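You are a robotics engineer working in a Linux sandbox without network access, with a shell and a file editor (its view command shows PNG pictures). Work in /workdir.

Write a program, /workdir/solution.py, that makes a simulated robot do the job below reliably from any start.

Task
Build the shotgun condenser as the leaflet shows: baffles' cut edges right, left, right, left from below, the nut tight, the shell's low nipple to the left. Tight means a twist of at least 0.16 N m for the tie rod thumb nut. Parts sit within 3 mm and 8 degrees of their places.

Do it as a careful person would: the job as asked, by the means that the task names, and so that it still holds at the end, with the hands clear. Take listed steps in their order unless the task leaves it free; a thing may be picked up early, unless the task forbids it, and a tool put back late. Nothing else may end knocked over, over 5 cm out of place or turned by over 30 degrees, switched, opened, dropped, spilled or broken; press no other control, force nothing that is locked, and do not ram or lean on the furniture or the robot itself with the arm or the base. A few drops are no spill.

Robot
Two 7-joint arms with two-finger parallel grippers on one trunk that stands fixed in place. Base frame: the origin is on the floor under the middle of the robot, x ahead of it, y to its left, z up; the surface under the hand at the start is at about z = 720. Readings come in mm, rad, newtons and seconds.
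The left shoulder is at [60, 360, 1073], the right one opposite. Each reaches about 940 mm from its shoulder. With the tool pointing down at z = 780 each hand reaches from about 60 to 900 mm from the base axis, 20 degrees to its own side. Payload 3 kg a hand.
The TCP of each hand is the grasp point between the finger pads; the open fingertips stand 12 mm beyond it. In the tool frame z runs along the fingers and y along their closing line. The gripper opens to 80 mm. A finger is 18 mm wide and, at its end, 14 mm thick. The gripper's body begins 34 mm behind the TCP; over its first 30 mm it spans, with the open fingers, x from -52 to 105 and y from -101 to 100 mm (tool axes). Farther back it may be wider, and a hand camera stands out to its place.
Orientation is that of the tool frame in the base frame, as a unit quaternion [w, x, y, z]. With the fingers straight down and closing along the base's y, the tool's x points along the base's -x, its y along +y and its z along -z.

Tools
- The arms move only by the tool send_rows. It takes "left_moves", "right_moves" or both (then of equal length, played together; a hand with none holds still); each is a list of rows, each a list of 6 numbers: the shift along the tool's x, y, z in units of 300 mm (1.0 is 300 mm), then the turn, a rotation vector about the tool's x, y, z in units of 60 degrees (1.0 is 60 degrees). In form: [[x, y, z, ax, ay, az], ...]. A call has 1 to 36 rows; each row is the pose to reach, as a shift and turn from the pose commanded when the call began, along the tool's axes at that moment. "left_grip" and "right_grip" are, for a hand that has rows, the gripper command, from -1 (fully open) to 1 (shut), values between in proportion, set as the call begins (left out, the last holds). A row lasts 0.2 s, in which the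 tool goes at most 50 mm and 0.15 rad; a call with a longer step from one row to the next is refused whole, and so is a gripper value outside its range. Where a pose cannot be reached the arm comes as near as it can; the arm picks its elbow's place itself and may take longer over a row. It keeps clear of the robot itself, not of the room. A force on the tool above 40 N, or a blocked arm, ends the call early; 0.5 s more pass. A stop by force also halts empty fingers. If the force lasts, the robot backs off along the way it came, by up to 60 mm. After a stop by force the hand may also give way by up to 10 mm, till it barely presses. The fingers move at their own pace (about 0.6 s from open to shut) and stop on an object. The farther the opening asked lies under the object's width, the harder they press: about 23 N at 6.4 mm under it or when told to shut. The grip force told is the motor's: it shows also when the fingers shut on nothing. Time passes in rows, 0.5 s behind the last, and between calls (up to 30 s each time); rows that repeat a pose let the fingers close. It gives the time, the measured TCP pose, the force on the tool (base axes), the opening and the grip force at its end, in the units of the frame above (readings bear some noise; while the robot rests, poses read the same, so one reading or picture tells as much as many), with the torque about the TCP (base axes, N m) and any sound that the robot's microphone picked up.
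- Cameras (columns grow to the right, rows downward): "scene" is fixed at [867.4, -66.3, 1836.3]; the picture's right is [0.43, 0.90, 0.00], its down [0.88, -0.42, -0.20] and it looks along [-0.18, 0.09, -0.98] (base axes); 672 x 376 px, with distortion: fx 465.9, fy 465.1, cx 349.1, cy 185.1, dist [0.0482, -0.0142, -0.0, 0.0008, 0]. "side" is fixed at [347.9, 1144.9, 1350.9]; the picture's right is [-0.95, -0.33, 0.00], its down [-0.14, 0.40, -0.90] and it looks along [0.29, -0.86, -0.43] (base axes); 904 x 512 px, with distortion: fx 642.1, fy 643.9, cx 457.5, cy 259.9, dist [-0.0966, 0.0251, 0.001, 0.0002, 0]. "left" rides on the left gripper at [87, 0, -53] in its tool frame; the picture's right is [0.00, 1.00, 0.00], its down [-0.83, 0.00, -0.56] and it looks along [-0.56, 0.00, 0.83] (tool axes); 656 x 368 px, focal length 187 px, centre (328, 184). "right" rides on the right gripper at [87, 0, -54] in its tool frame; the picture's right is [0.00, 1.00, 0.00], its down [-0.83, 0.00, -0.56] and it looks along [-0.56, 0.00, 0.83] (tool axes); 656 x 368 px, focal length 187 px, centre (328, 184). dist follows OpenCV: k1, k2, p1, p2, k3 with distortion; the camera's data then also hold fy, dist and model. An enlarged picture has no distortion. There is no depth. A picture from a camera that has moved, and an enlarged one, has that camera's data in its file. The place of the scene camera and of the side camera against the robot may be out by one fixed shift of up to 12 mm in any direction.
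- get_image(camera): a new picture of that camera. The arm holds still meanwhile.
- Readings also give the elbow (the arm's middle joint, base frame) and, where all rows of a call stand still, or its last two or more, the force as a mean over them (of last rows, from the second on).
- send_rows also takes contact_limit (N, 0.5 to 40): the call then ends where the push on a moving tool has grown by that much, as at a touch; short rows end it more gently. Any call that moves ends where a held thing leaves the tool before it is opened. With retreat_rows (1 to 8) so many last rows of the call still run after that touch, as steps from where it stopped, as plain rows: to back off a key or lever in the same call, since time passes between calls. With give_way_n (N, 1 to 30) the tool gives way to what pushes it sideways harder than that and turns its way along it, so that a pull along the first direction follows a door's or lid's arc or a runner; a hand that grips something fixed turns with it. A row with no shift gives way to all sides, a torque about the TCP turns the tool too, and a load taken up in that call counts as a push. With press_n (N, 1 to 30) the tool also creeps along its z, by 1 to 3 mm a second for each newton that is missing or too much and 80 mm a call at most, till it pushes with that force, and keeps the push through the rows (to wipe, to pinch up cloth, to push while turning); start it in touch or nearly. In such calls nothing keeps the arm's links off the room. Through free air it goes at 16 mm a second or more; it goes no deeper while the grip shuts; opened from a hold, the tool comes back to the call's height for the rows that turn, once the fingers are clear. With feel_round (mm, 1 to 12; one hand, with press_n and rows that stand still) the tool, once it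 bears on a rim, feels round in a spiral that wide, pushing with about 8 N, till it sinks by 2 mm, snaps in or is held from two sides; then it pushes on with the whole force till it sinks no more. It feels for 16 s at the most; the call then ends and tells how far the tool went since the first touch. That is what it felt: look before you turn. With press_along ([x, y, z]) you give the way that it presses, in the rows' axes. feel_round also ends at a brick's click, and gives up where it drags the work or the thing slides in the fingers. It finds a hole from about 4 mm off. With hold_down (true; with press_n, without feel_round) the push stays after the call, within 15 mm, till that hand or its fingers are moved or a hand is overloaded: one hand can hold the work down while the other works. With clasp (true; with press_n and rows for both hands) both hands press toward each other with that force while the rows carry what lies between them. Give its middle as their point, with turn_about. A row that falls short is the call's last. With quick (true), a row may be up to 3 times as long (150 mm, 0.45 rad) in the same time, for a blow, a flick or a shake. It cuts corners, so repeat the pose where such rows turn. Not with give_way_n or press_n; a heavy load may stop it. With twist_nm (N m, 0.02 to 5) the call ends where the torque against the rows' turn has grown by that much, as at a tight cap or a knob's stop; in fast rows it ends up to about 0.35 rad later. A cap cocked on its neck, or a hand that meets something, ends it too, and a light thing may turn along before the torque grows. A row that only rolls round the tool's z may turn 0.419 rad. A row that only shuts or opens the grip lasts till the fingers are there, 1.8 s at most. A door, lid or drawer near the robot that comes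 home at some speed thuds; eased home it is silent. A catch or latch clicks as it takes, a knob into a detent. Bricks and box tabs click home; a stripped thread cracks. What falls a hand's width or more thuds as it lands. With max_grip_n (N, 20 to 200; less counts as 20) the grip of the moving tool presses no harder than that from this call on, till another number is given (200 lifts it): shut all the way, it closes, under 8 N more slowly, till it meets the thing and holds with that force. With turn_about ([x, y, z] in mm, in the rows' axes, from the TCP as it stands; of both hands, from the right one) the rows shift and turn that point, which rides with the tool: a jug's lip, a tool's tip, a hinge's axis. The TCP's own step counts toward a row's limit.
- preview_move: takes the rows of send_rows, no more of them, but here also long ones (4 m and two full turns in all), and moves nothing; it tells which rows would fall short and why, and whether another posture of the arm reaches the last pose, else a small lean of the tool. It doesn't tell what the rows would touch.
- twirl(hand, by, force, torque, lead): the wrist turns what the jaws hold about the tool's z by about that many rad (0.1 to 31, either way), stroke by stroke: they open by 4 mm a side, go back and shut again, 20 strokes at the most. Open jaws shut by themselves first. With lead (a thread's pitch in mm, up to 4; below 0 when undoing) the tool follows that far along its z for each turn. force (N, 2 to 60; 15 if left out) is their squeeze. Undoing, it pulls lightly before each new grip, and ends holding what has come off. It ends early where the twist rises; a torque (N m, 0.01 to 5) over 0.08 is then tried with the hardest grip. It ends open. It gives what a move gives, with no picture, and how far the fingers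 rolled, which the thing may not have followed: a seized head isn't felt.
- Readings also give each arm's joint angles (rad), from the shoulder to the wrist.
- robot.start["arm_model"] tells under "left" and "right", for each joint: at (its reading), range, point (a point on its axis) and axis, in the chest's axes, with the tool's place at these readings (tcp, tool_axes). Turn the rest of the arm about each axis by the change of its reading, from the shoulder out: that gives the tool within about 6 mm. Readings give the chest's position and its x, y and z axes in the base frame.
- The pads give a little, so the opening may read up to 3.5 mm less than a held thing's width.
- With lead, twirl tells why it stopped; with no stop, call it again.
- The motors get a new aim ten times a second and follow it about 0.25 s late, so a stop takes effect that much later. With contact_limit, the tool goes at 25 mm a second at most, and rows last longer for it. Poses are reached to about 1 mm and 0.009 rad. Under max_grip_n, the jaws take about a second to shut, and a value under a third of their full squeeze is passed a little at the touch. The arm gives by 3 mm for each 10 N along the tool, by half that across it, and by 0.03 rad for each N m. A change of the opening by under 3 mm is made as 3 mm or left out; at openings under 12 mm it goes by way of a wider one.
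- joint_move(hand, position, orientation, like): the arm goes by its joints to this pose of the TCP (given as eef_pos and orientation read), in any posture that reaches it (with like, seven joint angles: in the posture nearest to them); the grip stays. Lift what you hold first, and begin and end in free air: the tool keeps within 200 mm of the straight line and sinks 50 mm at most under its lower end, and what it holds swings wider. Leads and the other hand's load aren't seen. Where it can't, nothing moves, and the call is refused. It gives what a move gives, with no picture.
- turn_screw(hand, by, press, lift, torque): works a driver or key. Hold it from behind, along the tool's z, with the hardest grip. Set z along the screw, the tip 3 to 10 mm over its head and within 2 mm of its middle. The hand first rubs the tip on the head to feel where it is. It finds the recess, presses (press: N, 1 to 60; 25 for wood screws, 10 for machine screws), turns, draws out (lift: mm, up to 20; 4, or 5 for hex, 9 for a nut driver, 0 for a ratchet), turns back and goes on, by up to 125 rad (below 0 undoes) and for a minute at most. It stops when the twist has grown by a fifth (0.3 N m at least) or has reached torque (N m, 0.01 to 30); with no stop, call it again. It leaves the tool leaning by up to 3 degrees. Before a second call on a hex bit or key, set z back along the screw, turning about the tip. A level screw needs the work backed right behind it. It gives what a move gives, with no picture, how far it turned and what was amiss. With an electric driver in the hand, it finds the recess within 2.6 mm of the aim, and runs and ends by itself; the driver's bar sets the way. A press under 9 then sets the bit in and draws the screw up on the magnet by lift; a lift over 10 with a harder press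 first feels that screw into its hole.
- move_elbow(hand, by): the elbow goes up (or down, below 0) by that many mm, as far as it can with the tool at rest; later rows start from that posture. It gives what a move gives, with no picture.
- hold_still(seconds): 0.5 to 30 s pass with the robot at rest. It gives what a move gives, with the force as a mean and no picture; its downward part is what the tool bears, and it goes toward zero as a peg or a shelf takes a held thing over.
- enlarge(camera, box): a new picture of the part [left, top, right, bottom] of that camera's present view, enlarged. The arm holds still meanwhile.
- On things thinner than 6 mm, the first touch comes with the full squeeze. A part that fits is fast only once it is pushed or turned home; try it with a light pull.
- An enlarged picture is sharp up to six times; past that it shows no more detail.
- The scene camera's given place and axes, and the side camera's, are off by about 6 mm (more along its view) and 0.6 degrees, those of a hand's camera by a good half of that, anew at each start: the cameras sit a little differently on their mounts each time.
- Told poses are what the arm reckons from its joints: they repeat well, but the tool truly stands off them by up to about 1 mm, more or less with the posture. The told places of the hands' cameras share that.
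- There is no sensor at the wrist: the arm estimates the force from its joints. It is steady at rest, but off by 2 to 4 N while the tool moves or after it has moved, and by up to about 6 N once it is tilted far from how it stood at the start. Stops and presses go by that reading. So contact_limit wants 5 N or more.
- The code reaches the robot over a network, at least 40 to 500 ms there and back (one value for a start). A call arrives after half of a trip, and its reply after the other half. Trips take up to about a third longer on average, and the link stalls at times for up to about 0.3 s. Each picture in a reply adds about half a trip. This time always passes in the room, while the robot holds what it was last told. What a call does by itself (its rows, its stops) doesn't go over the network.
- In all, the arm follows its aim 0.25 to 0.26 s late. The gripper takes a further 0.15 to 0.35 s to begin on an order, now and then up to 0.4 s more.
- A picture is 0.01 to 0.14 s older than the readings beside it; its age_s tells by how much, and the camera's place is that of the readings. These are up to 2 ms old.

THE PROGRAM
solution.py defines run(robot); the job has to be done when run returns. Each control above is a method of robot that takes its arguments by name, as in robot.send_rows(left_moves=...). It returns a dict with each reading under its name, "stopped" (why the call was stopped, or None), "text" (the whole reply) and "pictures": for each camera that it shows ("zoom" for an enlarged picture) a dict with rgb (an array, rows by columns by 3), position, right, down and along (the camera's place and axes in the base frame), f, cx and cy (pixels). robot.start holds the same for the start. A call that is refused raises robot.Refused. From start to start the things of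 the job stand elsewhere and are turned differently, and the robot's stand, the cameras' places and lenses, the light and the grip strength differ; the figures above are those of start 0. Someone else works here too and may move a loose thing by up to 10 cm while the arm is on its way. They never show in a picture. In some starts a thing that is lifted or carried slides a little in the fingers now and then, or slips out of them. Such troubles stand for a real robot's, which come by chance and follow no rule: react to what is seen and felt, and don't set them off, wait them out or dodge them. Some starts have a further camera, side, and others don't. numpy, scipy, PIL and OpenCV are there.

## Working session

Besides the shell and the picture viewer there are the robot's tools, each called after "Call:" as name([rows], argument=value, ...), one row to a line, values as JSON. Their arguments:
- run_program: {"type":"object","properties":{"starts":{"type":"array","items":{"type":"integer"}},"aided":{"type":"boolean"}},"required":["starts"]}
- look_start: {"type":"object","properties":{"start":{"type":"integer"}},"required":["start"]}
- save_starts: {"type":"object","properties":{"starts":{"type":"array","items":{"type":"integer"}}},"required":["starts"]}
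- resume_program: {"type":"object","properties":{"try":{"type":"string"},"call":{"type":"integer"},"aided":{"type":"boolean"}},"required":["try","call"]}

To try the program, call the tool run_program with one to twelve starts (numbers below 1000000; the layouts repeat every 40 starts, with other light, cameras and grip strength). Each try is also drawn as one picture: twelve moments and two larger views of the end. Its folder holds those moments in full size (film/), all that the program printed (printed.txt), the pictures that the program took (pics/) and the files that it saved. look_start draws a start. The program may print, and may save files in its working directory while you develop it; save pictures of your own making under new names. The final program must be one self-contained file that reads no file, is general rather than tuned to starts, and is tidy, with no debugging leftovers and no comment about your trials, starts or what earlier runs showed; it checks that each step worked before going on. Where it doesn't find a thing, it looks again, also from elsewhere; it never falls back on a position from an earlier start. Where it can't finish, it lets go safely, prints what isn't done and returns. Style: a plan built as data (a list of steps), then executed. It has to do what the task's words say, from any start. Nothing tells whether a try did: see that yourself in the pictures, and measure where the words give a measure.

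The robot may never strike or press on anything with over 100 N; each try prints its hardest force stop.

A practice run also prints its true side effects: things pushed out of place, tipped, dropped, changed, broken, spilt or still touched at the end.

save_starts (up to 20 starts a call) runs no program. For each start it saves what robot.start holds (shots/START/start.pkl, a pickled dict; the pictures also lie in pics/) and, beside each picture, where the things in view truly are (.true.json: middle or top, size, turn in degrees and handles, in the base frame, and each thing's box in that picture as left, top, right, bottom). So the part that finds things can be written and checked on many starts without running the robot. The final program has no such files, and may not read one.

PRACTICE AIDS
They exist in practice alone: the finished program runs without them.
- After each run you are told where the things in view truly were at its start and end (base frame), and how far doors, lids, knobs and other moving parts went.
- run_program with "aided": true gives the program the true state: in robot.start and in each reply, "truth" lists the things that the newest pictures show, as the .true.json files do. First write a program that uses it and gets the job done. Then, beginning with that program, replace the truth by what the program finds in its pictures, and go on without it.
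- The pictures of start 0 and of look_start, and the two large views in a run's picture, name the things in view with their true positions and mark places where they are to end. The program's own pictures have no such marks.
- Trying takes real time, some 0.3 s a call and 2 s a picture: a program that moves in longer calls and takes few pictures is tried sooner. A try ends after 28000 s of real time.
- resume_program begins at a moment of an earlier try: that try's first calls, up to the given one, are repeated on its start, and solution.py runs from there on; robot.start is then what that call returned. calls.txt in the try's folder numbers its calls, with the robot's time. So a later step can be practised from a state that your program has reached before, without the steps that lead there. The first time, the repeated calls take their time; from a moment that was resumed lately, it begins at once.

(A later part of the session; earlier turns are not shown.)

```bash
cd /workdir && cat src/40_hand.py src/50_holds.py
```

```text
# ---------------------------------------------------------------- the hands

SHOULDERS = {"left": (60, 360, 1073), "right": (60, -360, 1073)}
EASIEST_YAW = {"left": -45, "right": 45}
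UPPER_ARM, FOREARM, WRIST_BACK, WRIST_OFFSET = 326.0, 393.0, 207.0, 88.0
WRIST_YAW_RANGE, LEAST_WRIST_BEND = 150.0, -13.0
TABLE_HEIGHT, UNWINDING_HEIGHT, FULL_OPENING = 720.0, 1120.0, 80.0


class Mishap(Exception):
    """Something did not go as planned; the step is to be tried again."""


class Hand:
    """An arm with its gripper and camera. Its poses are given in the station's frame."""

    def __init__(self, robot, side):
        self.robot, self.side = robot, side
        self.mount, self.calibrated = np.eye(4), False
        self.unreached, self.shortfalls = [], 0
        self.set_station(shift(z=TABLE_HEIGHT - TABLE_Z))
        self.read(robot.start)
        self.aim = self.measured
        self.first_pose, self.first_joints = self.measured, robot.start[f"{side}_joint angles"]
        self.lens = robot.start["pictures"][side]
        self.camera_in_tool = inverse(self.measured) @ told_pose(self.lens)

    def read(self, reply):
        w, *xyz = reply[f"{self.side}_orientation"]
        self.measured = shift(*reply[f"{self.side}_eef_pos"])
        self.measured[:3, :3] = Rotation.from_quat([*xyz, w]).as_matrix()
        self.gap = reply[f"{self.side}_finger_gap"]
        self.reply = reply

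    def follow(self, reply, aim=None):
        """Takes in a reply; the aim is kept only where the arm has got there."""
        self.read(reply)
        arrived = aim is not None and not reply["stopped"] and np.less(apart(aim, self.measured), (1.8, 1.0)).all()
        self.aim = aim if arrived else self.measured

    @property
    def pose(self):
        return inverse(self.station) @ self.aim

    @property
    def fingers(self):
        return finger_shape(round(self.gap)).solids.at(self.pose)

    def set_station(self, station):
        self.station, self.shoulder = station, apply(inverse(station), SHOULDERS[self.side])

    def heading(self, position):
        return bearing(position - self.shoulder)

    def yaw_strain(self, pose):
        return wrap(tool_angles(pose)[0] - self.heading(pose[:3, 3]) - EASIEST_YAW[self.side])

    def coordinates(self, pose):
        """Position, yaw, pitch and roll, with the yaw counted within the wrist's range."""
        angles = tool_angles(pose)
        angles[0] = wrap(angles[0], self.heading(pose[:3, 3]) + EASIEST_YAW[self.side])
        return np.r_[pose[:3, 3], angles]

    def wrist(self, pose):
        """The way from the shoulder to the wrist at this pose."""
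        flange = apply(pose, -WRIST_BACK * Z) - self.shoulder
        return flange - WRIST_OFFSET * unit(flange - (flange @ pose[:3, 2]) * pose[:3, 2])

    def reach_left(self, pose):
        """How much farther the arm could stretch at this pose."""
        return UPPER_ARM + FOREARM - np.linalg.norm(self.wrist(pose))

    def wrist_bend(self, pose):
        """How far the tool is bent down from the line of the forearm."""
        wrist = self.wrist(pose)
        span = np.linalg.norm(wrist)
        cosine = (span ** 2 + FOREARM ** 2 - UPPER_ARM ** 2) / (2 * span * FOREARM)
        return angle_between(wrist, pose[:3, 2]) - np.degrees(np.arccos(min(cosine, 1.0)))

    def reaches(self, pose):
        return (self.reach_left(pose) > 3 and abs(self.yaw_strain(pose)) < WRIST_YAW_RANGE
                and self.wrist_bend(pose) > LEAST_WRIST_BEND
                and not any(np.less(apart(pose, other), (150, 20)).all() for other in self.unreached))

    def within_reach(self, pose):
        """The pose, drawn toward the shoulder as far as it has to be."""
        inward = unit((self.shoulder - pose[:3, 3]) * (1, 1, 0))
        while self.reach_left(pose) < 8:
            pose = shift(*3 * inward) @ pose
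        return pose

    def path(self, poses, step, step_angle=7.3):
        """Poses in small steps from the first of the given ones through the others."""
        corners, steps = [self.coordinates(pose) for pose in poses], []
        for a, b in zip(corners, corners[1:]):
            count = max(np.linalg.norm(b[:3] - a[:3]) / step, np.linalg.norm(b[3:] - a[3:]) / step_angle)
            steps += list(np.linspace(a, b, int(count + 0.9999) + 1)[1:])
        return [shift(*c[:3]) @ tool_turn(*c[3:]) for c in steps or corners[-1:]]

    def rows(self, poses):
        changes = [inverse(self.pose) @ pose for pose in poses]
        return [np.r_[change[:3, 3] / 300, rotation_of(change) / 60].tolist() for change in changes]

    def send(self, rows, opening=None, **options):
        if opening is not None:
            options[f"{self.side}_grip"] = 1 - 2 * min(opening, FULL_OPENING) / FULL_OPENING
        return self.robot.send_rows(**{f"{self.side}_moves": rows}, **options)

    def move(self, *poses, step=45.0, opening=None, feel=None):
        """Goes through the poses. With feel, a touch of that many N ends the move and is reported."""
        options = {} if feel is None else {"contact_limit": feel}
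        while poses:
            steps = self.path([self.pose, *poses], step)
            rows = list(itertools.takewhile(lambda row: np.linalg.norm(row[3:]) < 2.6, self.rows(steps[:36])))
            goal, poses = steps[len(rows) - 1], steps[len(rows):]
            self.follow(self.send(rows, opening, **options), self.station @ goal)
            stopped = self.reply["stopped"]
            if stopped and (feel is None or "left the tool" in stopped):
                raise Mishap(stopped)
            if stopped:
                return True
            if np.greater(apart(self.pose, goal), (3, 2)).any(): note("SHORT", show(goal), show(self.pose), len(poses), self.reply[self.side + "_joint angles"])  #dev
            if np.greater(apart(self.pose, goal), (40, 20) if poses else (5, 3)).any():
                self.unreached.append(goal)
                self.shortfalls += 1
                raise Mishap("the arm fell short")
        return False

    def unwind(self):
        """Brings the arm back by its joints to the posture in which it began."""
        x, y, z, w = Rotation.from_matrix(self.first_pose[:3, :3]).as_quat()
        position = [*self.first_pose[:2, 3], UNWINDING_HEIGHT]
        self.follow(self.robot.joint_move(hand=self.side, position=position, orientation=[w, x, y, z],
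                                          like=list(self.first_joints)))
        self.shortfalls = 0
        note("unwind", show(self.pose), told(self.reply), self.reply[self.side + "_joint angles"])  #dev

    def grip(self, opening):
        """Opens or shuts the fingers; where a force cuts that short, the hand gives way and they go on."""
        for _ in range(3):
            self.follow(self.send([[0.0] * 6], opening), self.aim)
            if not self.reply["stopped"]:
                return

    def feel_in(self):
        """Feels round for the way down, with a part that bears on a rim."""
        down = -self.pose[2, :3]
        self.follow(self.send([[0.0] * 6] * 3, press_n=10, feel_round=3, press_along=down.tolist()))
        note("FEEL", [l for l in self.reply["text"].splitlines() if not l.startswith(("left", "right", "chest", "clock"))])  #dev

    def twirl(self, torque, pitch):
        """Turns a nut down its thread, stroke by stroke; tells whether the twist has risen."""
        self.follow(self.robot.twirl(hand=self.side, by=31, force=15, torque=torque, lead=pitch))
        note("twirl", show(self.pose), self.gap, told(self.reply))  #dev
        return bool(self.reply["stopped"])

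    def roll(self, degrees, torque):
        """Turns the tool slowly about its own axis, till it meets that much twist at the most."""
        before = self.pose  #dev
        poses = [self.pose @ turn(Z, angle) for angle in np.linspace(0, degrees, 31)[1:]]
        self.follow(self.send(self.rows(poses), twist_nm=torque))
        note("roll", torque, rotation_of(inverse(before) @ self.pose)[2], self.gap, self.reply[self.side + "_finger_force"], self.reply[self.side + "_moment"], self.reply["stopped"])  #dev

    def look(self, points, blockers, tiles=1):
        """A picture that just shows the points, pieced together from so many enlargements at the most."""
        size = np.array(self.lens["rgb"].shape[1::-1], float)
        local = apply(inverse(self.pose @ self.camera_in_tool @ self.mount), points)
        pixels = (self.lens["cx"], self.lens["cy"]) + self.lens["f"] * local[:, :2] / np.maximum(local[:, 2:], 20)
        low, high = np.clip([pixels.min(0) - 2, pixels.max(0) + 2], 0, size)
        tile = size * np.clip(max((high - low) / size / (1, tiles)), 1 / 6, 0.99)
        count = int(np.clip(np.ceil((high - low)[1] / tile[1] - 0.01), 1, size[1] // tile[1]))
        whole = tile * (1, count)
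        corner = np.clip((low + high - whole) / 2, 0, size - whole)
        boxes = [np.r_[corner + tile * (0, k), corner + tile * (1, k + 1)].tolist() for k in range(count)]
        pictures = [self.robot.enlarge(camera=self.side, box=box)["pictures"]["zoom"] for box in boxes]
        self.tiles = pictures  #dev
        picture = dict(pictures[-1], cy=pictures[0]["cy"], rgb=pieced([p["rgb"] for p in pictures]))
        self.aim = told_pose(picture) @ inverse(self.camera_in_tool)
        return View(picture, self.station, self.mount, blockers + self.fingers)
# ---------------------------------------------------------------- choosing how to hold a part

END_PITCHES = (0, 8, 16, 26, 36, 45, 55, 62, 70)
SIDE_PITCHES = (45, 55, 64, 73, 82, 90, 98, 107, 116, 125, 135, 145)
# How far beside the pads' middle and beyond the TCP the part's axis may lie, with a cost for each.
BITES = [(1.5 * abs(side) + cost, side, bite) for side in (0, 3, -3, 5.5, -5.5)
         for bite, cost in ((4, 0), (7, 4), (9.5, 14))] + [(40, 0, 11.9)]
HEADROOM, RELEASE_GAP, SHOVE_GAP = 14.0, 6.0, 8.0


@functools.lru_cache(maxsize=None)
def hand_shape(opening):
    return finger_shape(opening).joined(PALM)


@functools.lru_cache(maxsize=None)
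def hold_pose(height, pitch, side, bite):
    """The tool's pose when its pads take a part's axis at that height."""
    return shift(z=height) @ tool_turn(0, pitch) @ shift(-side, 0, -bite)


def lowest_point(tool):
    return apply(tool, hand_shape(40).cloud)[:, 2].min()


def overhead(tool, top, kind=None, hold=None):
    """The tool's pose raised till the hand and what it holds pass over the given top."""
    lowest = lowest_point(tool)
    if hold is not None:
        lowest = min(lowest, apply(tool @ inverse(hold), kind.shape.cloud)[:, 2].min())
    return raised(tool, max(0.0, top + HEADROOM - lowest))


def cheapest(options, work_out, bound=np.inf):
    """The best of (cost, option) pairs, where work_out gives an option's further cost and its result."""
    best = None
    for cost, option in sorted(options, key=lambda pair: pair[0]):
        if cost >= bound:
            break
        further, result = work_out(option)
        if cost + further < bound:
            bound, best = cost + further, result
    return (np.inf, None) if best is None else (bound, best)


def crowding(room, tool, opening):
    """A cost for how near the hand comes to other things on its way down to a pose."""
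    gap = 3.0
    if room.solids.distance(apply(tool, hand_shape(round(opening)).cloud[::7])) < 0.8:
        return np.inf
    for height in (0, 12, 40):
        gap = min(gap, room.clearance(hand_shape(round(opening)), raised(tool, height)))
        if gap < 0.8:
            return np.inf
    return 10 * (3 - gap)


def turning(hand, tool):
    return abs(wrap(tool_angles(tool)[0] - hand.heading(tool[:3, 3]))) / 25


@dataclass(eq=False)
class Drop:
    """A way of letting go of a part."""
    target: object
    hold: np.ndarray                # the hold for which it was chosen
    pose: np.ndarray                # the part's pose as it is let go
    rest: np.ndarray                # the pose in which it is then to stay
    run: float                      # how far above its release it may first meet something
    on_touch: bool                  # whether it is pushed down till it bears

    @property
    def tool(self):
        return self.pose @ self.hold

    def with_hold(self, hold):
        """The same for a hold that differs only by a turn about the part's axis."""
        change = self.hold @ inverse(hold)
        return replace(self, hold=hold, pose=self.pose @ change, rest=self.rest @ change)


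@dataclass(eq=False)
class Seat:
    """A part's place in the condenser; the heights are those of its underside."""
    pose: np.ndarray
    entry: float                    # where it first meets something
    releases: tuple                 # where it may be let go, the best first; from above its seat it slides down
    steepest: float = 50.0          # the most that the tool may be pitched
    yaws: tuple = tuple(range(0, 360, 15))
    over_tubes: bool = False
    final, lying, play = True, False, 1.0

    def drops(self, kind, hold):
        if angle_between(hold[:3, 2], -Z) > self.steepest:
            return
        spins = range(0, 360, kind.period) if kind.period else np.subtract(self.yaws, tool_angles(hold)[0])
        for rank, height in enumerate(self.releases):
            for rest in [self.pose @ turn(Z, spin) for spin in spins]:
                pose = raised(rest, height - rest[2, 3])
                yield 6 * rank, Drop(self, hold, pose, rest, self.entry - height, height <= rest[2, 3])

    def aftermath(self, hand, room, part):
        return 0.0


@dataclass(eq=False)
class Stand:
    """A place on the mat where a part can be stood up or laid down, to be taken anew."""
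    pose: np.ndarray
    lying: bool
    final, over_tubes, play = False, False, 2.5

    def drops(self, kind, hold):
        def tilted(angle):
            return resting(kind.shape, turn(Y, angle) @ turn(Z, -tool_angles(hold)[0]) @ shift(*-kind.middle))

        tilts = [side * tilt for tilt in kind.attitudes if 45 < tilt < 135 for side in (1, -1)] if self.lying else [0]
        for tilt, lean in itertools.product(tilts, sorted({kind.lean * share for share in (0, 0.5, -0.5, 1, -1)})):
            pose, rest = tilted(tilt + lean), tilted(tilt)
            if lowest_point(pose @ hold) > 0.8:
                cost = abs(lean) + angle_between((pose @ hold)[:3, 2], -Z) / 4
                for place in [self.pose @ turn(Z, yaw) for yaw in range(0, 360, 30)]:
                    yield cost, Drop(self, hold, place @ pose, place @ rest, 0.0, True)

    def aftermath(self, hand, room, part):
        """A cost for taking the part again from here, by its top."""
        if room.solids.distance(part.cloud + 6 * Z) < 5.5:
            return np.inf
        if not self.lying:
            return 0.0
        tool = shift(*apply(part.pose, part.kind.grips[0] * Z)) @ tool_turn(bearing(part.pose[:2, 2]), -45)
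        tool = raised(tool, max(0.0, 3 - lowest_point(tool)))
        if not hand.reaches(tool):
            return np.inf
        rolls_to_edge = abs(part.pose[1, 2])
        return crowding(room, tool, part.kind.width + 12) + turning(hand, tool) + 15 * rolls_to_edge


@dataclass(eq=False)
class Carry:
    hand: Hand
    part: Part
    hold: np.ndarray                # the tool's pose in the part's frame
    opening: float
    drop: Drop                      # None for a part that is only to be set aside
    twist: float = 0.0              # of the tubes that it is to go over
    mishaps: int = 0

    @property
    def pick(self):
        return self.part.pose @ self.hold


class Chooser:
    """Chooses holds with which a hand can take a part of one kind and bring it to one of the targets."""

    def __init__(self, hand, part, targets, room, top):
        self.hand, self.kind, self.origin, self.targets, self.top = hand, part.kind, part.middle, targets, top
        self.rooms = {target: room.near(target.pose[:3, 3], 330) for target in targets}
        self.known_drops = {}

    def reaches(self, tool, hold):
        return self.hand.reaches(tool) and self.hand.reaches(overhead(tool, self.top, self.kind, hold))

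    def drop(self, hold):
        """The best way of letting go with this hold, as (cost, drop)."""
        def work_out(drop):
            if not self.reaches(drop.tool, hold):
                return np.inf, None
            room, eye = self.rooms[drop.target], (drop.tool @ self.hand.camera_in_tool)[:3, 3]
            cost = crowding(room, drop.tool, self.kind.width + RELEASE_GAP)
            if cost < np.inf:
                cost += drop.target.aftermath(self.hand, room, Part(self.kind, drop.rest))
                cost += 25 * room.solids.hide(apply(drop.pose, self.kind.shape.cloud[::3]), eye).mean()
            return cost, drop

        options = []
        for target in self.targets:
            detour = 0.0 if target.final else np.linalg.norm(target.pose[:3, 3] - self.origin) / 20
            options += [(cost + detour + turning(self.hand, drop.tool), drop)
                        for cost, drop in target.drops(self.kind, hold)]
        return cheapest(options, work_out)

    def styles(self):
        """The holds about the part's x axis, with their costs: on its top, or for laying it down on its side."""
        lying = self.targets[0].lying
        heights, pitches = (self.kind.grips, SIDE_PITCHES) if lying else (self.kind.grips[:1], END_PITCHES)
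        for height, pitch, (cost, side, bite) in itertools.product(heights, pitches, BITES):
            cost += abs(height - self.kind.height / 2) / 3 if lying else pitch
            for signed in {pitch, -pitch}:
                yield cost, (height, signed, side, bite)

    def picks(self, part):
        """The holds that the hand can reach on the part as it lies, with their costs."""
        styles = list(self.styles())
        for pose in part.poses():
            level = bearing(pose[2, :2]) if np.hypot(*pose[2, :2]) > 0.1 and self.kind is not BAFFLE else 0.0
            for spin in np.add(self.kind.spins, level):
                spun_pose = pose @ turn(Z, spin)
                for cost, style in styles if abs(spun_pose[2, 1]) < 0.3 else ():
                    tool = spun_pose @ hold_pose(*style)
                    if tool[2, 2] < -0.6 and self.hand.reaches(tool):
                        lean = angle_between(tool[:3, 2], -Z) / 4 + 30 * abs(spun_pose[2, 1])
                        yield cost + lean + turning(self.hand, tool), (pose, spin, style)

    def carry(self, part, room, bound=np.inf):
        """The best way of taking the part from among the room's other things, as (cost, carry)."""
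        kind, room = self.kind, room.near(part.middle, 330)

        def work_out(option):
            pose, spin, style = option
            hold = turn(Z, spin) @ hold_pose(*style)
            key = style, round(spin % kind.period, 1) if kind.period else 0
            if self.known_drops.get(key, (0,))[0] == np.inf or not self.reaches(pose @ hold, hold):
                return np.inf, None
            gaps = [(0, kind.width + 12), (6, kind.width + 6)]
            cost, opening = cheapest(gaps, lambda gap: (crowding(room, pose @ hold, gap), gap))
            if opening is None or kind.shape.clearance(hand_shape(round(kind.width + 8)), hold) < 0:
                return np.inf, None
            if key not in self.known_drops:
                self.known_drops[key] = self.drop(hold)
            drop_cost, drop = self.known_drops[key]
            return cost + drop_cost, drop and Carry(self.hand, Part(kind, pose), hold, opening, drop.with_hold(hold))

        return cheapest(self.picks(part), work_out, bound)

    def grab(self, part, room, bound=np.inf):
        """The best rough hold across a part, just to set it aside, as (cost, carry)."""
        room, cloud = room.near(part.middle, 330), part.cloud
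        deepest = max(cloud[:, 2].min() + 1, part.middle[2] - 12)

        def work_out(option):
            yaw, pitch, lift, margin = option
            tool = shift(*part.middle) @ tool_turn(yaw, pitch)
            across = apply(inverse(tool), cloud)[:, 1]
            tool = tool @ shift(y=(across.min() + across.max()) / 2)
            tool = raised(tool, deepest + lift - apply(tool, finger_shape(40).cloud)[:, 2].min())
            hold, opening = inverse(part.pose) @ tool, np.ptp(across) + margin
            if opening > FULL_OPENING or not self.reaches(tool, hold) or part.kind.shape.clearance(PALM, hold) < 0:
                return np.inf, None
            cost = crowding(room, tool, opening) + turning(self.hand, tool) + np.ptp(across) / 4
            return cost, Carry(self.hand, Part(part.kind, part.pose), hold, opening, None)

        options = itertools.product(range(0, 360, 15), (0, 16, -16, 36, -36), (0, 2, 5, 9), (12, 6))
        return cheapest([(abs(o[1]) + 14 * o[2] - o[3], o) for o in options], work_out, bound)

    def shove(self, part, room):
        """The shortest push by shut fingers to where a part can be held, as (cost, (hand, pose, way))."""
        cloud, fist = part.cloud, hand_shape(0)

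        def at_foot(place, yaw, pitch=0):
            tool = shift(*place) @ tool_turn(yaw, pitch)
            return raised(tool, cloud[:, 2].min() + 2 - lowest_point(tool))

        @functools.lru_cache(maxsize=None)
        def stroke(heading):
            for length in range(20, 500, 20):
                way = apply(turn(Z, heading), length * X)
                if room.solids.distance(cloud + way + 2 * Z) < -2:
                    return None
                if crowding(room, at_foot(part.middle + way, heading), part.kind.width + 10) < np.inf:
                    return way

        def work_out(option):
            heading, yaw, pitch, aside = option
            way = stroke(heading)
            if way is None:
                return np.inf, None
            behind = ((cloud - part.middle) @ unit(way)).min() - 14 - SHOVE_GAP
            first = at_foot(part.middle + apply(turn(Z, heading), (behind, aside, 0)), heading + yaw, pitch)
            poses = [shift(*share * way) @ first for share in np.linspace(0, 1, 9)]
            if all(self.reaches(pose, None) and room.clearance(fist, pose) > 0.8 for pose in poses):
                return np.linalg.norm(way) / 5 + turning(self.hand, first), (self.hand, first, way)
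            return np.inf, None

        axis = bearing(part.pose[:2, 2])
        swings = (0, 7, -7, 180, 187, 173) if part.lies else range(0, 360, 30)
        options = itertools.product(swings, (90, -90), (0, 12, -12, 16, 24, -24, 35), (0, 3.5, -3.5, 6, -6, 8.5, -8.5))
        return cheapest([(30 * bool(swing % 180) + abs(pitch) / 4 + 3 * abs(aside), (axis + swing, yaw, pitch, aside))
                         for swing, yaw, pitch, aside in options], work_out)
```

```bash
cd /workdir && cat src/60_bench.py
```

```text
# ---------------------------------------------------------------- the bench: looking and moving about

OTHER_SIDE = {"left": "right", "right": "left"}
PARKING = {"left": (380, 450, 1050), "right": (380, -450, 1050)}
FIRST_LOOKOUTS = [(560, -150, 1060), (480, 50, 1060), (660, -300, 1060)]
AREAS = {"left": ((-25, 215), (175, 300)), "right": ((45, -275), (255, 215))}
OUTSKIRTS = [((-60, 0), (180, 150)), ((240, 0), (130, 150)), ((0, 520), (240, 130)), ((45, -560), (280, 130))]
VANTAGES = [(0, 0, 300), (30, 240, 260), (-40, -240, 260)]
CARRYING_GAP, CARRYING_STEP, LANE_X = 22.0, 30.0, (-40, 40)


def corners(middle, half, heights=(TABLE_Z, 30)):
    return np.array(list(itertools.product(*zip(np.subtract(middle, half), np.add(middle, half)), heights)), float)


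def around(points, margin):
    return np.concatenate([points + margin * way for way in (X, Y, Z, -X, -Y, -Z)])


class Bench:
    """What is known of the parts, and the hand that is at work."""

    def __init__(self, robot):
        self.robot = robot
        self.hands = {side: Hand(robot, side) for side in SHOULDERS}
        self.hand = None
        self.loose, self.built = [], []
        self.carry = None           # the part in the fingers
        self.released = None        # a part let go over its seat, and not yet seen there
        self.lost_at = {}           # for each kind, where a part of it went missing
        self.snags = Shape()        # unseen things that the fingers have met
        self.ghosts = []            # parts that were seen, but then were not there

    @property
    def top(self):
        return max([ROD_TIP_Z] + [part.cloud[:, 2].max() for part in self.built])

    def others(self, without=None):
        return [part for part in self.loose + self.built if part is not without]

    @property
    def held(self):
        return Part(self.carry.part.kind, self.hand.pose @ inverse(self.carry.hold))

    def room(self, without=None):
        return with_parts(GROUND.joined(easel_shape(self.loose)), self.others(without))

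    def known(self, kind):
        return [part for part in self.loose if part.kind is kind]

    def look(self, points, without=None, tiles=1):
        return self.hand.look(points, with_parts(GROUND, self.others(without)).solids, tiles)

    def overhead(self, tool):
        load = (self.carry.part.kind, self.carry.hold) if self.carry else ()
        return overhead(tool, self.top, *load)

    def ascent(self, end):
        """Poses that take the hand straight up to the end, gently at first."""
        start = self.hand.pose
        return [raised(start, h) for h in (2, 5, 10, 18, 30) if start[2, 3] + h < end[2, 3]] + [end]

    def is_close(self, pose):
        return np.linalg.norm((pose - self.hand.pose)[:2, 3]) < 25 and apart(self.hand.pose, pose)[1] < 10

    def travel(self, pose, opening=None):
        """Goes up, over everything, and straight down to the pose."""
        hand = self.hand
        if self.is_close(pose):
            return hand.move(pose, opening=opening)
        start, arrival = self.overhead(hand.pose), self.overhead(pose)
        way = [hand.within_reach(self.overhead(step)) for step in hand.path([start, arrival], 40, 7)[:-1]]
        return hand.move(*self.ascent(start), *way, arrival, pose, opening=opening)

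    def convey(self, tool):
        """Carries the held part to above a pose: low, where there is room, and along the middle of the mat."""
        hand, room, held = self.hand, self.room(), self.held
        load = hand_shape(round(hand.gap)).joined(held.kind.shape, inverse(self.carry.hold))
        askew = np.hypot(*(held.middle - hand.pose[:3, 3])[:2]) > 15
        dangle = np.linalg.norm(held.cloud - hand.pose[:3, 3], axis=1).max() if askew else 0.0
        dangling = Shape.circle(held.kind.width / 2, -dangle, 8)[0]

        def lowest(pose):
            pose = self.overhead(resting(load, pose))
            while True:
                spare = min(room.clearance(load, pose), room.solids.distance(dangling + pose[:3, 3])) - CARRYING_GAP
                if spare < 3:
                    return pose
                pose = raised(pose, -spare)

        start, end = hand.coordinates(hand.pose), hand.coordinates(tool)
        inward = np.clip(held.middle[0], *LANE_X) - held.middle[0]
        share = abs(inward) / (abs(inward) + np.linalg.norm(end[:2] - start[:2]) + 1)
        bend = np.r_[start[:3] + inward * X, start[3:] + share * (end - start)[3:]]
        detour = [shift(*bend[:3]) @ tool_turn(*bend[3:])] if abs(end[1] - start[1]) > 100 else []
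        way = [hand.within_reach(step) for step in hand.path([hand.pose, *detour, tool], CARRYING_STEP, 7)[:-1]]
        way = [lowest(step) for step in (hand.pose, *way, tool)]
        heights = maximum_filter1d([step[2, 3] for step in way], 3, mode="nearest")
        heights = np.minimum(np.maximum.accumulate(heights), np.maximum.accumulate(heights[::-1])[::-1])
        first, *way, last = [raised(step, height - step[2, 3]) for step, height in zip(way, heights)]
        note("convey", [int(h) for h in heights])  #dev
        hand.move(*self.ascent(first), *map(hand.within_reach, way), lowest(last), step=CARRYING_STEP + 2)

    def park(self):
        self.travel(inverse(self.hand.station) @ shift(*PARKING[self.hand.side]) @ DOWN, FULL_OPENING)

    def use(self, side):
        """Makes this the hand at work, with the other one out of the way."""
        if self.hand is not self.hands[side]:
            self.hand = self.hands[OTHER_SIDE[side]]
            self.park()
            self.hand = self.hands[side]
        if not self.hand.calibrated:
            self.calibrate()

    def find_base(self):
        """Finds the base roughly, and sets the station's frame there."""
        hand = self.hand
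        for lookout in FIRST_LOOKOUTS:
            self.travel(inverse(hand.station) @ shift(*lookout) @ DOWN, FULL_OPENING)
            middle = hand.pose[:2, 3] + (120, 90)
            view = hand.look(corners(middle, (260, 260)), Solids([]))
            poses = [shift(*middle + step) for step in itertools.product((-120, 0, 120), repeat=2)]
            score, pose = search([view], BASE, poses, grid(2.5, 60, 60), 2.5, most_points=120)[0]
            note("base", score, show(hand.station @ pose))  #dev
            if score > 0.5:
                return hand.set_station(hand.station @ pose)
        raise Mishap("the base is not to be seen")

    def calibrate(self):
        """Looks at the base from several sides, to learn where it is and how the camera sits."""
        hand, other = self.hand, self.hands[OTHER_SIDE[self.hand.side]]
        if not other.calibrated:
            self.find_base()
        heading, views = hand.heading(np.zeros(3)), []
        for yaw, pitch, back in ((65, 0, 60), (0, -30, 130), (-65, 0, 60), (0, 25, 50)):
            position = apply(turn(Z, heading), (-back - abs(yaw) / 5, -yaw / 2.5, 200))
            self.travel(self.hand.within_reach(shift(*position) @ tool_turn(heading + yaw, pitch)), FULL_OPENING)
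            views.append(hand.look(corners((0, 0), (65, 95)), with_parts(Shape(), self.built).solids))
        pose, mount = calibrate(views, np.eye(4))
        note("calibrated", hand.side, show(hand.station @ pose), show(mount), quality(views, BASE, pose))  #dev
        if quality(views, BASE, pose) < 0.5:
            raise Mishap("the pictures of the base do not agree")
        hand.set_station(hand.station @ pose)
        hand.mount, hand.calibrated = mount, True
        if not other.calibrated:
            other.set_station(hand.station)

    def confirm(self, part):
        """Looks closely at a part that is thought to lie somewhere; if it is there, gives the evidence."""
        view = self.look(around(part.cloud, 12), without=part)
        score, seen = identified(view, part)
        note("confirm", part.kind.name, score, show(part.pose), "->", show(seen.pose))  #dev
        if score < part.kind.sure:
            return None
        part.pose = seen.pose
        return score

    def examine(self, part):
        """Goes close to a part to confirm it, from a second side if need be."""
        for swing in (40, -40):
            above = self.overhead(shift(*part.middle) @ tool_turn(self.hand.heading(part.middle) + swing))
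            self.travel(self.hand.within_reach(above), FULL_OPENING)
            if self.confirm(part):
                return True
        return False

    def forget(self, part):
        """Notes that a part is not where it was thought to be."""
        self.loose.remove(part)
        self.ghosts.append(part)
        self.lost_at[part.kind] = part.middle

    def is_new(self, part):
        """Whether a sighting is neither of a known thing nor one that has misled twice."""
        misled = sum(ghost.kind is part.kind and np.linalg.norm(ghost.middle - part.middle) < 5
                     and abs(ghost.tilt - part.tilt) < 30 for ghost in self.ghosts)
        return misled < 2 and with_parts(BASE, self.loose + self.built).solids.distance(part.middle[None]) > 0.5

    def sightings(self, kind, middle, half):
        """Parts of a kind that seem to lie in an area, the upright ones first, as (evidence, part)."""
        cells, size = pieces(middle, half, np.multiply(kind.tolerance, (75, 125)))
        views = [self.look(corners(cell, size + 5 + kind.height / 3)) for cell in cells]
        for tilts in (list(kind.attitudes)[:1], list(kind.attitudes)[1:]):
            found = []
            for view, cell in zip(views, cells):
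                view.blockers += with_parts(Shape(), self.known(kind)).solids
                found += [match for match in leads(view, kind, cell, size, tilts) if match[0] > 0.38]
            found.sort(key=lambda match: -match[0])
            note("leads", kind.name, tilts, [(round(a, 2), p.middle.round().astype(int).tolist()) for a, p in found[:8]])  #dev
            for _, part in found[:8]:
                if self.is_new(part) and (score := self.confirm(part)) and self.is_new(part):
                    yield score, part

    def scan(self, kind, wanted, area, vantage, beyond_doubt=0.75):
        """Looks over an area, from a vantage, till the wanted number of parts of a kind is known."""
        middle, half = np.array(area, float)
        if self.hand is None or abs(middle[1]) > 150:
            self.use("left" if middle[1] > 0 else "right")
        lookout = shift(middle[0] - half[0] + 150, middle[1]) @ shift(*vantage) @ DOWN
        self.travel(self.hand.within_reach(lookout), FULL_OPENING)
        for home in kind.homes:
            part = Part(kind, home)
            if (abs(part.middle[:2] - middle) < half).all() and self.is_new(part) and self.confirm(part):
                self.loose.append(part)
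        doubtful, sightings = [], self.sightings(kind, middle, half)
        while len(self.known(kind)) < wanted and (sighting := next(sightings, None)):
            if sighting[0] > beyond_doubt:
                self.loose.append(sighting[1])
            else:
                doubtful.append(sighting)
        for _, part in sorted(doubtful, key=lambda sighting: -sighting[0])[:4]:
            if len(self.known(kind)) < wanted and self.is_new(part):
                (self.loose if self.examine(part) and self.is_new(part) else self.ghosts).append(part)

    def find(self, kind, wanted, side):
        """Looks for parts of a kind from more and more places; the later ones only if none is known."""
        places = [(AREAS[side], vantage) for vantage in VANTAGES]
        if kind in self.lost_at:
            area = self.lost_at.pop(kind)[:2], (150, 150)
            near = [(area, vantage) for vantage in VANTAGES]
            places = near[:2] + places[:1] + near[2:] + places[1:]
        places += [(area, vantage) for vantage in VANTAGES for area in OUTSKIRTS + [AREAS[OTHER_SIDE[side]]]]
        for k, (area, vantage) in enumerate(places):
            if len(self.known(kind)) >= (wanted if k < 3 else 1):
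                return
            self.scan(kind, wanted, area, vantage, beyond_doubt=1.0)
        if not self.known(kind):
            self.ghosts = []
            raise Mishap(f"no {kind.name} is to be seen")
```

```bash
cd /workdir && cat src/70_work.py src/80_plan.py
```

```text
# ---------------------------------------------------------------- taking parts and putting them on

LOOK_HEIGHT, HOVER, OVERTRAVEL, TOUCH, PUSH = 45.0, 7.0, 2.5, 8.0, 12.0
SEAT_TOLERANCE = (2.2, 5.0)
COLLAR = Shape.circle(42, 20, 12)[0]
FREE_PLACES = [(-125, y) for y in (-120, 120, 0, -230, 230)] + [(30, -140), (45, 135)]
UPRIGHT_STANDS, LYING_STANDS = ([Stand(shift(*place), lying) for place in FREE_PLACES] for lying in (False, True))


class Work(Bench):
    """The handling of single parts."""

    def choose(self, step, parts):
        """The handiest of the parts and the way to carry it: to its seat, or else to where it can be taken better."""
        for targets in ([step.seat], UPRIGHT_STANDS, LYING_STANDS, []):
            least, best = np.inf, None
            for side, extra in ((step.side, 0), (OTHER_SIDE[step.side], 45)):
                chooser = Chooser(self.hands[side], parts[0], targets, self.room(), self.top)
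                for part in parts:
                    if targets is LYING_STANDS and part.tilt < 45:
                        continue
                    others = with_parts(Shape(), [other for other in self.loose if other is not part])
                    bonus = 15 * (others.solids.distance(part.cloud) < 25)
                    way = chooser.carry if targets else chooser.grab
                    cost, carry = way(part, self.room(part).joined(self.snags), least - extra + bonus)
                    if carry:
                        least, best = cost + extra - bonus, (part, carry)
            if best:
                note_choice(least, *best)  #dev
                return best
        return parts[0], None

    def dislodge(self, part):
        """Looks again at a part that offers no hold; if it lies as it was thought to, pushes it into the open."""
        self.use("left" if part.middle[1] > 0 else "right")
        before, snags, self.snags = part.middle, self.snags, Shape()
        if not self.examine(part):
            self.forget(part)
            raise Mishap(f"the {part.kind.name} is no longer where it was")
        if snags.solids.members or np.linalg.norm(part.middle - before) > 4:
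            return
        pushes = [Chooser(hand, part, [], Shape(), self.top).shove(part, self.room(part)) for hand in self.hands.values()]
        push = min(pushes, key=lambda option: option[0])[1]
        if push is None:
            raise Mishap(f"no hold on the {part.kind.name} is to be had")
        hand, first, way = push
        self.use(hand.side)
        note("SHOVE", show(part.pose), tool_angles(first), first[:3, 3], way)  #dev
        self.travel(raised(first, LOOK_HEIGHT), 0)
        if hand.move(raised(first, 8), first, feel=TOUCH):
            raise Mishap("the fingers met something on their way down")
        self.loose.remove(part)
        hand.move(shift(*way + SHOVE_GAP * unit(way)) @ first, feel=PUSH)
        self.lost_at[part.kind] = part.middle + (hand.pose - first)[:3, 3]
        hand.move(shift(*-5 * unit(way)) @ hand.pose)
        self.rise()

    def take(self, step):
        """Picks up a part for the step, after a last look at it."""
        on_rod = [part for part in self.known(step.kind) if np.hypot(*part.middle[:2]) < 20]
        part, carry = self.choose(step, on_rod or self.known(step.kind))
        for _ in range(4):
            if carry is None:
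                return self.dislodge(part)
            self.use(carry.hand.side)
            self.travel(raised(carry.pick, LOOK_HEIGHT), carry.opening)
            before = part.pose
            if not on_rod and not self.confirm(part):
                self.forget(part)
                raise Mishap(f"the {step.kind.name} is no longer where it was")
            if np.less(apart(before, part.pose), (2, 3)).all():
                carry.part.pose = part.pose @ inverse(before) @ carry.part.pose
                return self.close_on(part, carry)
            part, carry = self.choose(step, [part])
            if carry and carry.hand is self.hand and self.is_close(raised(carry.pick, LOOK_HEIGHT)):
                return self.close_on(part, carry)
        raise Mishap(f"the pictures of the {step.kind.name} do not agree")

    def close_on(self, part, carry):
        """Goes down around the part and shuts the fingers; for a thin part, the tips feel for the ground."""
        hand, pick = self.hand, carry.pick
        thin = part.kind is BAFFLE and GROUND.solids.distance(apply(pick, finger_shape(round(carry.opening)).cloud)) < 2
        heights = (LOOK_HEIGHT - 5, 4, 3, 2, 1, 0, -1, -2, -3, -4) if thin else (LOOK_HEIGHT - 5, 4, 0)
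        touched = hand.move(*[raised(pick, h) for h in heights], opening=carry.opening, feel=TOUCH)
        if thin and touched: note("floor", (hand.pose - pick)[2, 3], hand.reply[hand.side + "_force"])  #dev
        if touched and (hand.pose - pick)[2, 3] > (1.8 if thin else 3):
            self.snags = self.snags.joined(snag_shape(carry.opening), hand.pose)
            raise Mishap("the fingers met something on their way down")
        hand.grip(0)
        note("gap", hand.gap, hand.reply[hand.side + "_finger_force"])  #dev
        if hand.gap < 1.5:
            hand.grip(carry.opening)
            self.forget(part)
            raise Mishap("the fingers closed on nothing")
        if not -3.6 < hand.gap - part.kind.width < 1.5:
            carry.drop = None
        self.loose.remove(part)
        self.carry, self.snags = carry, Shape()

    def observe(self):
        """Sees the held part, and over a seat the base with it; corrects the hold and gives the base's pose."""
        carry, target = self.carry, self.carry.drop.target
        for margin in (5, 40):
            points = around(self.held.cloud, margin)
            view = self.look(np.concatenate([points, COLLAR]) if target.final else points, tiles=3)
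            score, seen = in_fingers(view, self.held, self.hand.pose)
            LOG[-1]["extra"].update(held=(seen.kind.name, seen.pose), prior=self.held.pose)  #dev
            if score > 0.42:
                break
        else:
            raise Mishap("the part is not to be seen in the fingers")
        carry.hold = inverse(seen.pose) @ self.hand.pose
        if not target.final:
            return np.eye(4)
        base = self.base_pose(view, seen)
        if target.over_tubes and seen.pose[2, 3] > TUBE_TOP_Z + 5:
            view.blockers = seen.kind.shape.solids.at(seen.pose) + self.hand.fingers
            score, angle = bundle_twist(view, base)
            note("twist", score, angle)  #dev
            if score > 0.35:
                carry.twist = angle if abs(angle) > 2.5 else 0.0
        return base

    def base_pose(self, view, part):
        """Where the base stands against the hand in this posture."""
        blockers = view.blockers
        view.blockers = with_parts(Shape(), self.loose + self.built + [part]).solids + self.hand.fingers
        pose = refine([view], BASE, np.eye(4), (0.7, 0.7, 0.5, 0.07, 0.07, 0.15), shift(z=PLUG_Z), 2.0)
        note("base", quality([view], BASE, pose), (apply(pose, 140 * Z) - 140 * Z), rotation_of(pose))  #dev
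        LOG[-1]["extra"]["assembly"] = pose  #dev
        view.blockers = blockers
        return pose

    def replan(self, seat):
        """Chooses anew how to let go, if the part has moved in the fingers or the arm has fallen short."""
        carry, play = self.carry, self.carry.drop.target.play
        if np.less(apart(carry.drop.hold, carry.hold), (3 * play, 4 + play)).all() and self.hand.reaches(carry.drop.tool):
            return False
        for targets in ([seat], UPRIGHT_STANDS, LYING_STANDS):
            carry.drop = Chooser(self.hand, self.held, targets, self.room(), self.top).drop(carry.hold)[1]
            if carry.drop:
                note("replan", tool_angles(carry.drop.tool), show(carry.drop.pose), carry.drop.target.final)  #dev
                return True
        raise Mishap("the part cannot be put down well as it is held")

    def align(self, seat):
        """Brings the held part squarely over its place; gives the tool's pose for letting go."""
        carry = self.carry
        self.replan(seat)
        self.convey(carry.drop.pose @ carry.hold)
        for _ in range(10):
            base = self.observe()
            if self.replan(seat):
                self.convey(carry.drop.tool)
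                continue
            drop, held, play = carry.drop, self.held, carry.drop.target.play
            goal = base @ turn(Z, carry.twist * drop.target.over_tubes) @ drop.pose
            hover = raised(goal, drop.run + HOVER)
            offset = (held.pose - hover)[:3, 3]
            note("miss", offset, rotation_of(held.pose @ inverse(hover)))  #dev
            if np.hypot(*offset[:2]) < 1.5 * play and -3 < offset[2] < 10 and apart(held.pose, hover)[1] < 1.5 * play:
                return goal @ carry.hold
            self.hand.move(raised(hover @ carry.hold, max(offset[2], 6)), hover @ carry.hold, step=30)
        raise Mishap("the part does not keep still over its place")

    def still_held(self):
        """Whether a picture bears out that the part has not moved in the fingers."""
        held = self.held
        view, shape = self.look(around(held.cloud, 5), tiles=2), held.kind.plain or held.kind.shape
        score = quality([view], shape, refine([view], shape, held.pose, FIRM_HOLD, self.hand.pose))
        note("still held", score)  #dev
        return score > 0.33

    def lower(self, seat):
        """Lowers the held part onto its place, and sees that it has got there."""
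        hand, carry, release = self.hand, self.carry, self.align(seat)
        drop, target = carry.drop, carry.drop.target
        depth = OVERTRAVEL * drop.on_touch
        heights = [*np.arange(drop.run + HOVER - 2, -depth, -2.0), -depth]
        hand.move(*[raised(release, h) for h in heights], step=5, feel=PUSH)
        note("lowered", hand.pose[2, 3] - release[2, 3], hand.reply[hand.side + "_force"])  #dev
        caught = (hand.pose - release)[2, 3] > 2.5
        if caught and target.final:
            hand.feel_in()
        if carry.twist and target.over_tubes and (hand.pose - release)[2, 3] < 2.5:
            hand.move(*[turn(Z, -carry.twist * share) @ hand.pose for share in (0.25, 0.5, 0.75, 1)])
        if not caught and (target.over_tubes or self.still_held()):
            return
        pose = inverse(self.observe()) @ self.held.pose
        offset, lean = (pose - drop.pose)[:3, 3], angle_between(pose[:3, 2], drop.pose[:3, 2])
        note("before release", offset, rotation_of(pose @ inverse(drop.pose)))  #dev
        if np.hypot(*offset[:2]) > 2.5 * target.play or offset[2] > 3 * target.play or lean > 7:
            raise Mishap("the part has not gone on")

    def let_go(self):
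        """Opens the fingers and rises."""
        hand, drop, kind = self.hand, self.carry.drop, self.carry.part.kind
        hand.grip(kind.width + RELEASE_GAP)
        self.carry = None
        if drop.target.final:
            self.released = Part(kind, drop.rest)
        else:
            self.loose.append(Part(kind, drop.rest))
        self.rise()

    def rise(self):
        self.hand.move(*[raised(self.hand.pose, h) for h in (3, 8, 16, 25)])

    def seen_on_rod(self, part, highest):
        """Where between its seat and the given height the part is seen, as (quality, pose)."""
        shape, way = part.kind.shape, highest - part.pose[2, 3]
        view = self.look(np.concatenate([around(part.cloud, 5), around(part.cloud + way * Z, 5), COLLAR]), part, tiles=3)
        base = self.base_pose(view, part)
        poses = [base @ raised(part.pose, h) for h in np.arange(-3, way + 3)]
        best = search([view], shape, poses, np.zeros((1, 3)), 0.6, most_points=999)[0][1]
        best, spread = spun(view, Part(part.kind, best), 20).pose, (0.4, 0.4, 1.5, 1.5, 1.5, 3)
        fits = [refine([view], shape, pose, spread, reach=1.5) for pose in (base @ part.pose, best)]
        scores = [quality([view], shape, fit) for fit in fits]
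        note("seat", *[f"{s:.2f}{show(inverse(base @ part.pose) @ f)}" for s, f in zip(scores, fits)])  #dev
        k = int(scores[1] > scores[0] + 0.15)
        LOG[-1]["extra"].update(held=(part.kind.name, fits[k]), prior=base @ part.pose)  #dev
        return scores[k], inverse(base) @ fits[k]

    def inspect(self, part, highest):
        """The best sight of a part that should be on its seat, from more sides if need be, as (quality, pose)."""
        above = self.overhead(shift(z=ROD_TIP_Z) @ tool_turn(90 * round(tool_angles(self.hand.pose)[0] / 90), 8))
        others = [turn(Z, swing) @ above for swing in (90, -90, 180, 0)]
        sights = [self.seen_on_rod(part, highest)]
        for pose in [pose for pose in others if self.hand.reaches(pose)][:2]:
            if sights[-1][0] > 0.45 and np.less(apart(sights[-1][1], part.pose), SEAT_TOLERANCE).all():
                return sights[-1]
            self.travel(pose)
            sights.append(self.seen_on_rod(part, highest))
        return max(sights, key=lambda sight: sight[0])

    def check_seat(self, seat):
        """Tells whether the part that was let go has come to its seat; if not, it is loose again."""
        part = self.released
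        score, pose = self.inspect(part, max(seat.releases))
        self.released = None
        amiss = np.greater([(pose - part.pose)[2, 3], apart(pose, part.pose)[1]], SEAT_TOLERANCE).any()
        if score < 0.3:
            self.lost_at[part.kind] = part.middle
            raise Mishap(f"the {part.kind.name} is not on its seat")
        if amiss and score > 0.45 and pose[2, 3] + part.kind.grips[0] > ROD_TIP_Z - 36:
            self.loose.append(Part(part.kind, pose))
            raise Mishap(f"the {part.kind.name} does not sit right")
        if amiss: note("SEAT DOUBT")  #dev
        self.built.append(part)
        return True

    def set_aside(self):
        """Puts the held part down by feel on a free place of the mat, however it hangs in the fingers."""
        hand, room, held = self.hand, self.room(), self.held
        outline = hand_shape(round(hand.gap + 12)).joined(held.kind.shape, inverse(self.carry.hold))

        def down_at(place, swing):
            tool = shift(*place) @ turn(Z, swing) @ shift(*-held.middle) @ hand.pose
            return resting(outline, tool)

        def merit(tool):
            reached = hand.reaches(tool) and hand.reaches(self.overhead(tool))
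            return 100 * reached + min(room.clearance(outline, raised(tool, 12)), 11) - turning(hand, tool) / 10

        tool = max([down_at(place, swing) for place in FREE_PLACES for swing in range(0, 360, 45)], key=merit)
        self.travel(raised(tool, 60))
        hand.move(raised(tool, 12), *[raised(tool, h) for h in range(10, -20, -2)], feel=TOUCH)
        self.lost_at[held.kind] = self.held.middle
        hand.grip(hand.gap + 12)
        self.carry = None
        self.rise()

    def recover(self):
        """Takes the hand up out of trouble, and notes a part that has got away."""
        hand, carry = self.hand, self.carry
        if carry:
            hand.grip(0)
            carry.mishaps += 1
            if hand.gap < 1.5:
                if carry.drop and carry.drop.target.final and np.hypot(*self.held.middle[:2]) < 25:
                    self.released = Part(carry.part.kind, carry.drop.rest)
                else:
                    self.lost_at[carry.part.kind] = self.held.middle
                self.carry = None
            elif carry.mishaps > 2 or abs(hand.gap - carry.part.kind.width) > 4:
                carry.drop = None
        tangled = hand.shortfalls > 1
        try:
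            hand.move(*self.ascent(raised(self.overhead(hand.pose), 60 * tangled)))
        finally:
            if tangled:
                hand.unwind()
# ---------------------------------------------------------------- the plan

ATTEMPTS = 12
CONE_OVERLAP = 15.8
THREAD_PITCH, THREAD_RUN, NUT_TORQUE, MOST_NUT_TORQUE = 0.8, 5.5, 0.25, 0.6


@dataclass(eq=False)
class Step:
    name: str
    action: str
    side: str
    kind: Kind = None
    seat: Seat = None


def build_plan():
    """The leaflet's steps, in its order."""
    plan = [Step("look over the right side", "survey", "right"), Step("look over the left side", "survey", "left")]
    for k, hole in enumerate(HOLES, 1):
        seat = Seat(shift(*hole, SEAT_Z), PLUG_Z, (SEAT_Z, SEAT_Z + 3, SEAT_Z + 6), steepest=90)
        plan.append(Step(f"tube {k}", "fit", "left", TUBE, seat))
    height = PLUG_Z
    for k, cut in enumerate(("right", "left", "right", "left", None), 1):
        releases = (ROD_TIP_Z - 11, ROD_TIP_Z - 8, ROD_TIP_Z - 6)
        seat = Seat(shift(z=height), ROD_TIP_Z, releases, yaws=(0, 90, 180, 270))
        plan.append(Step(f"spacer {k}", "fit", "left", SPACER, seat))
        height += SPACER_HEIGHT
        if cut:
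            pose = shift(z=height) @ turn(Z, 0 if cut == "left" else 180)
            seat = Seat(pose, ROD_TIP_Z, (TUBE_TOP_Z - 14, TUBE_TOP_Z - 9), over_tubes=True)
            plan.append(Step(f"baffle {k}, cut edge {cut}", "fit", "left", BAFFLE, seat))
            height += BAFFLE_THICKNESS
    plan.append(Step("tube sheet", "fit", "right", SHEET, Seat(shift(z=height), ROD_TIP_Z, (height,), over_tubes=True)))
    height += SHEET_THICKNESS
    start = height + THREAD_RUN
    plan.append(Step("thumb nut on the rod", "fit", "right", NUT, Seat(shift(z=start - 0.3), ROD_TIP_Z, (start,))))
    plan.append(Step("thumb nut tight", "tighten", "right", seat=Seat(shift(z=height), ROD_TIP_Z, (start,))))
    seat = Seat(shift(z=SEAT_Z), ROD_TIP_Z - 9, (SEAT_Z,), steepest=28)
    plan.append(Step("shell, low nipple left", "fit", "right", SHELL, seat))
    height = SEAT_Z + SHELL_LENGTH - CONE_OVERLAP
    plan.append(Step("cone", "fit", "right", CONE, Seat(shift(z=height), ROD_TIP_Z, (height,), steepest=28)))
    return plan


class Job(Work):
    """Carries out a plan. Each action tells whether its step is done."""

    def __init__(self, robot, plan):
        super().__init__(robot)
        self.to_do = list(plan)
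        self.troubled = False

    def needed(self, kind):
        return sum(step.kind is kind for step in self.to_do)

    def survey(self, step):
        self.use(step.side)
        kinds = {later.kind for later in self.to_do if later.kind and later.side == step.side}
        for vantage in VANTAGES:
            for kind in sorted(kinds, key=lambda kind: (-len(kind.homes), -kind.height)):
                if len(self.known(kind)) < self.needed(kind):
                    self.scan(kind, self.needed(kind), AREAS[step.side], vantage)
        return True

    def fit(self, step):
        if not self.carry and not self.released:
            if step.kind in self.lost_at or not self.known(step.kind):
                self.find(step.kind, self.needed(step.kind), step.side)
            self.take(step)
            inject(self, step)  #dev
        if self.carry and self.carry.drop:
            self.lower(step.seat)
            self.let_go()
        elif self.carry:
            self.set_aside()
        return self.released is not None and self.check_seat(step.seat)

    def over_nut(self, side):
        """Takes a hand over the nut, as upright as its reach allows; gives the tool's turn."""
        for lean, hand in itertools.product(range(7), (self.hands[side], self.hands[OTHER_SIDE[side]])):
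            attitude = tool_turn(hand.heading(np.zeros(3)), lean)
            above = self.overhead(shift(z=ROD_TIP_Z) @ attitude)
            if hand.reaches(above):
                self.use(hand.side)
                self.travel(above, NUT.width + 12)
                return attitude
        raise Mishap("the nut is out of reach")

    def tighten(self, step):
        """Runs the nut down its thread, tries its twist and sees that it bears on the tube sheet."""
        nut = self.built[-1]
        attitude, hand = self.over_nut(step.side), self.hand
        nut.pose = step.seat.pose
        view = self.look(np.concatenate([around(nut.cloud, 12), COLLAR]), nut, tiles=3)
        tool = self.base_pose(view, nut) @ raised(nut.pose, NUT.grips[0]) @ attitude @ shift(z=-7.5)
        if hand.move(raised(tool, 22), raised(tool, 4), tool, feel=TOUCH):
            raise Mishap("the fingers met something on their way down")
        stops = 0
        for _ in range(5):
            stops += hand.twirl(NUT_TORQUE, THREAD_PITCH)
            hand.move(tool, opening=NUT.width + 12)
            if stops == 2:
                break
        hand.grip(0)
        hand.roll(90, MOST_NUT_TORQUE)
        hand.grip(NUT.width + 12)
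        self.rise()
        score, pose = self.inspect(nut, max(step.seat.releases))
        if score < 0.3 or (pose - nut.pose)[2, 3] > 1.2 or not stops:
            raise Mishap("the nut is not tight on the tube sheet")
        return True

    def withdraw(self, step):
        """Puts down whatever is still held and takes the hand away."""
        if self.carry:
            self.set_aside()
        self.park()
        return True

    def perform(self, step):
        """Tries a step till it is done, or too often."""
        for _ in range(ATTEMPTS):
            try:
                if self.troubled:
                    self.recover()
                    self.troubled = False
                if getattr(self, step.action)(step):
                    return True
            except (Mishap, self.robot.Refused) as mishap:
                print(f"{step.name}: {mishap}")
                note("MISHAP", mishap)  #dev
                self.troubled = True
        return False


def run(robot):
    robot = Spy(robot)  #dev
    job = Job(robot, build_plan())
    prepare(job)  #dev
    while job.to_do:
        note("STEP", job.to_do[0].name); TAG[0] = job.to_do[0].name; save_state(job)  #dev
        if not job.perform(job.to_do[0]):
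            break
        job.to_do.pop(0)
    job.perform(Step("hands clear", "withdraw", job.hand.side))
    print("Not done: " + ", ".join(step.name for step in job.to_do) if job.to_do else "Done.")
```

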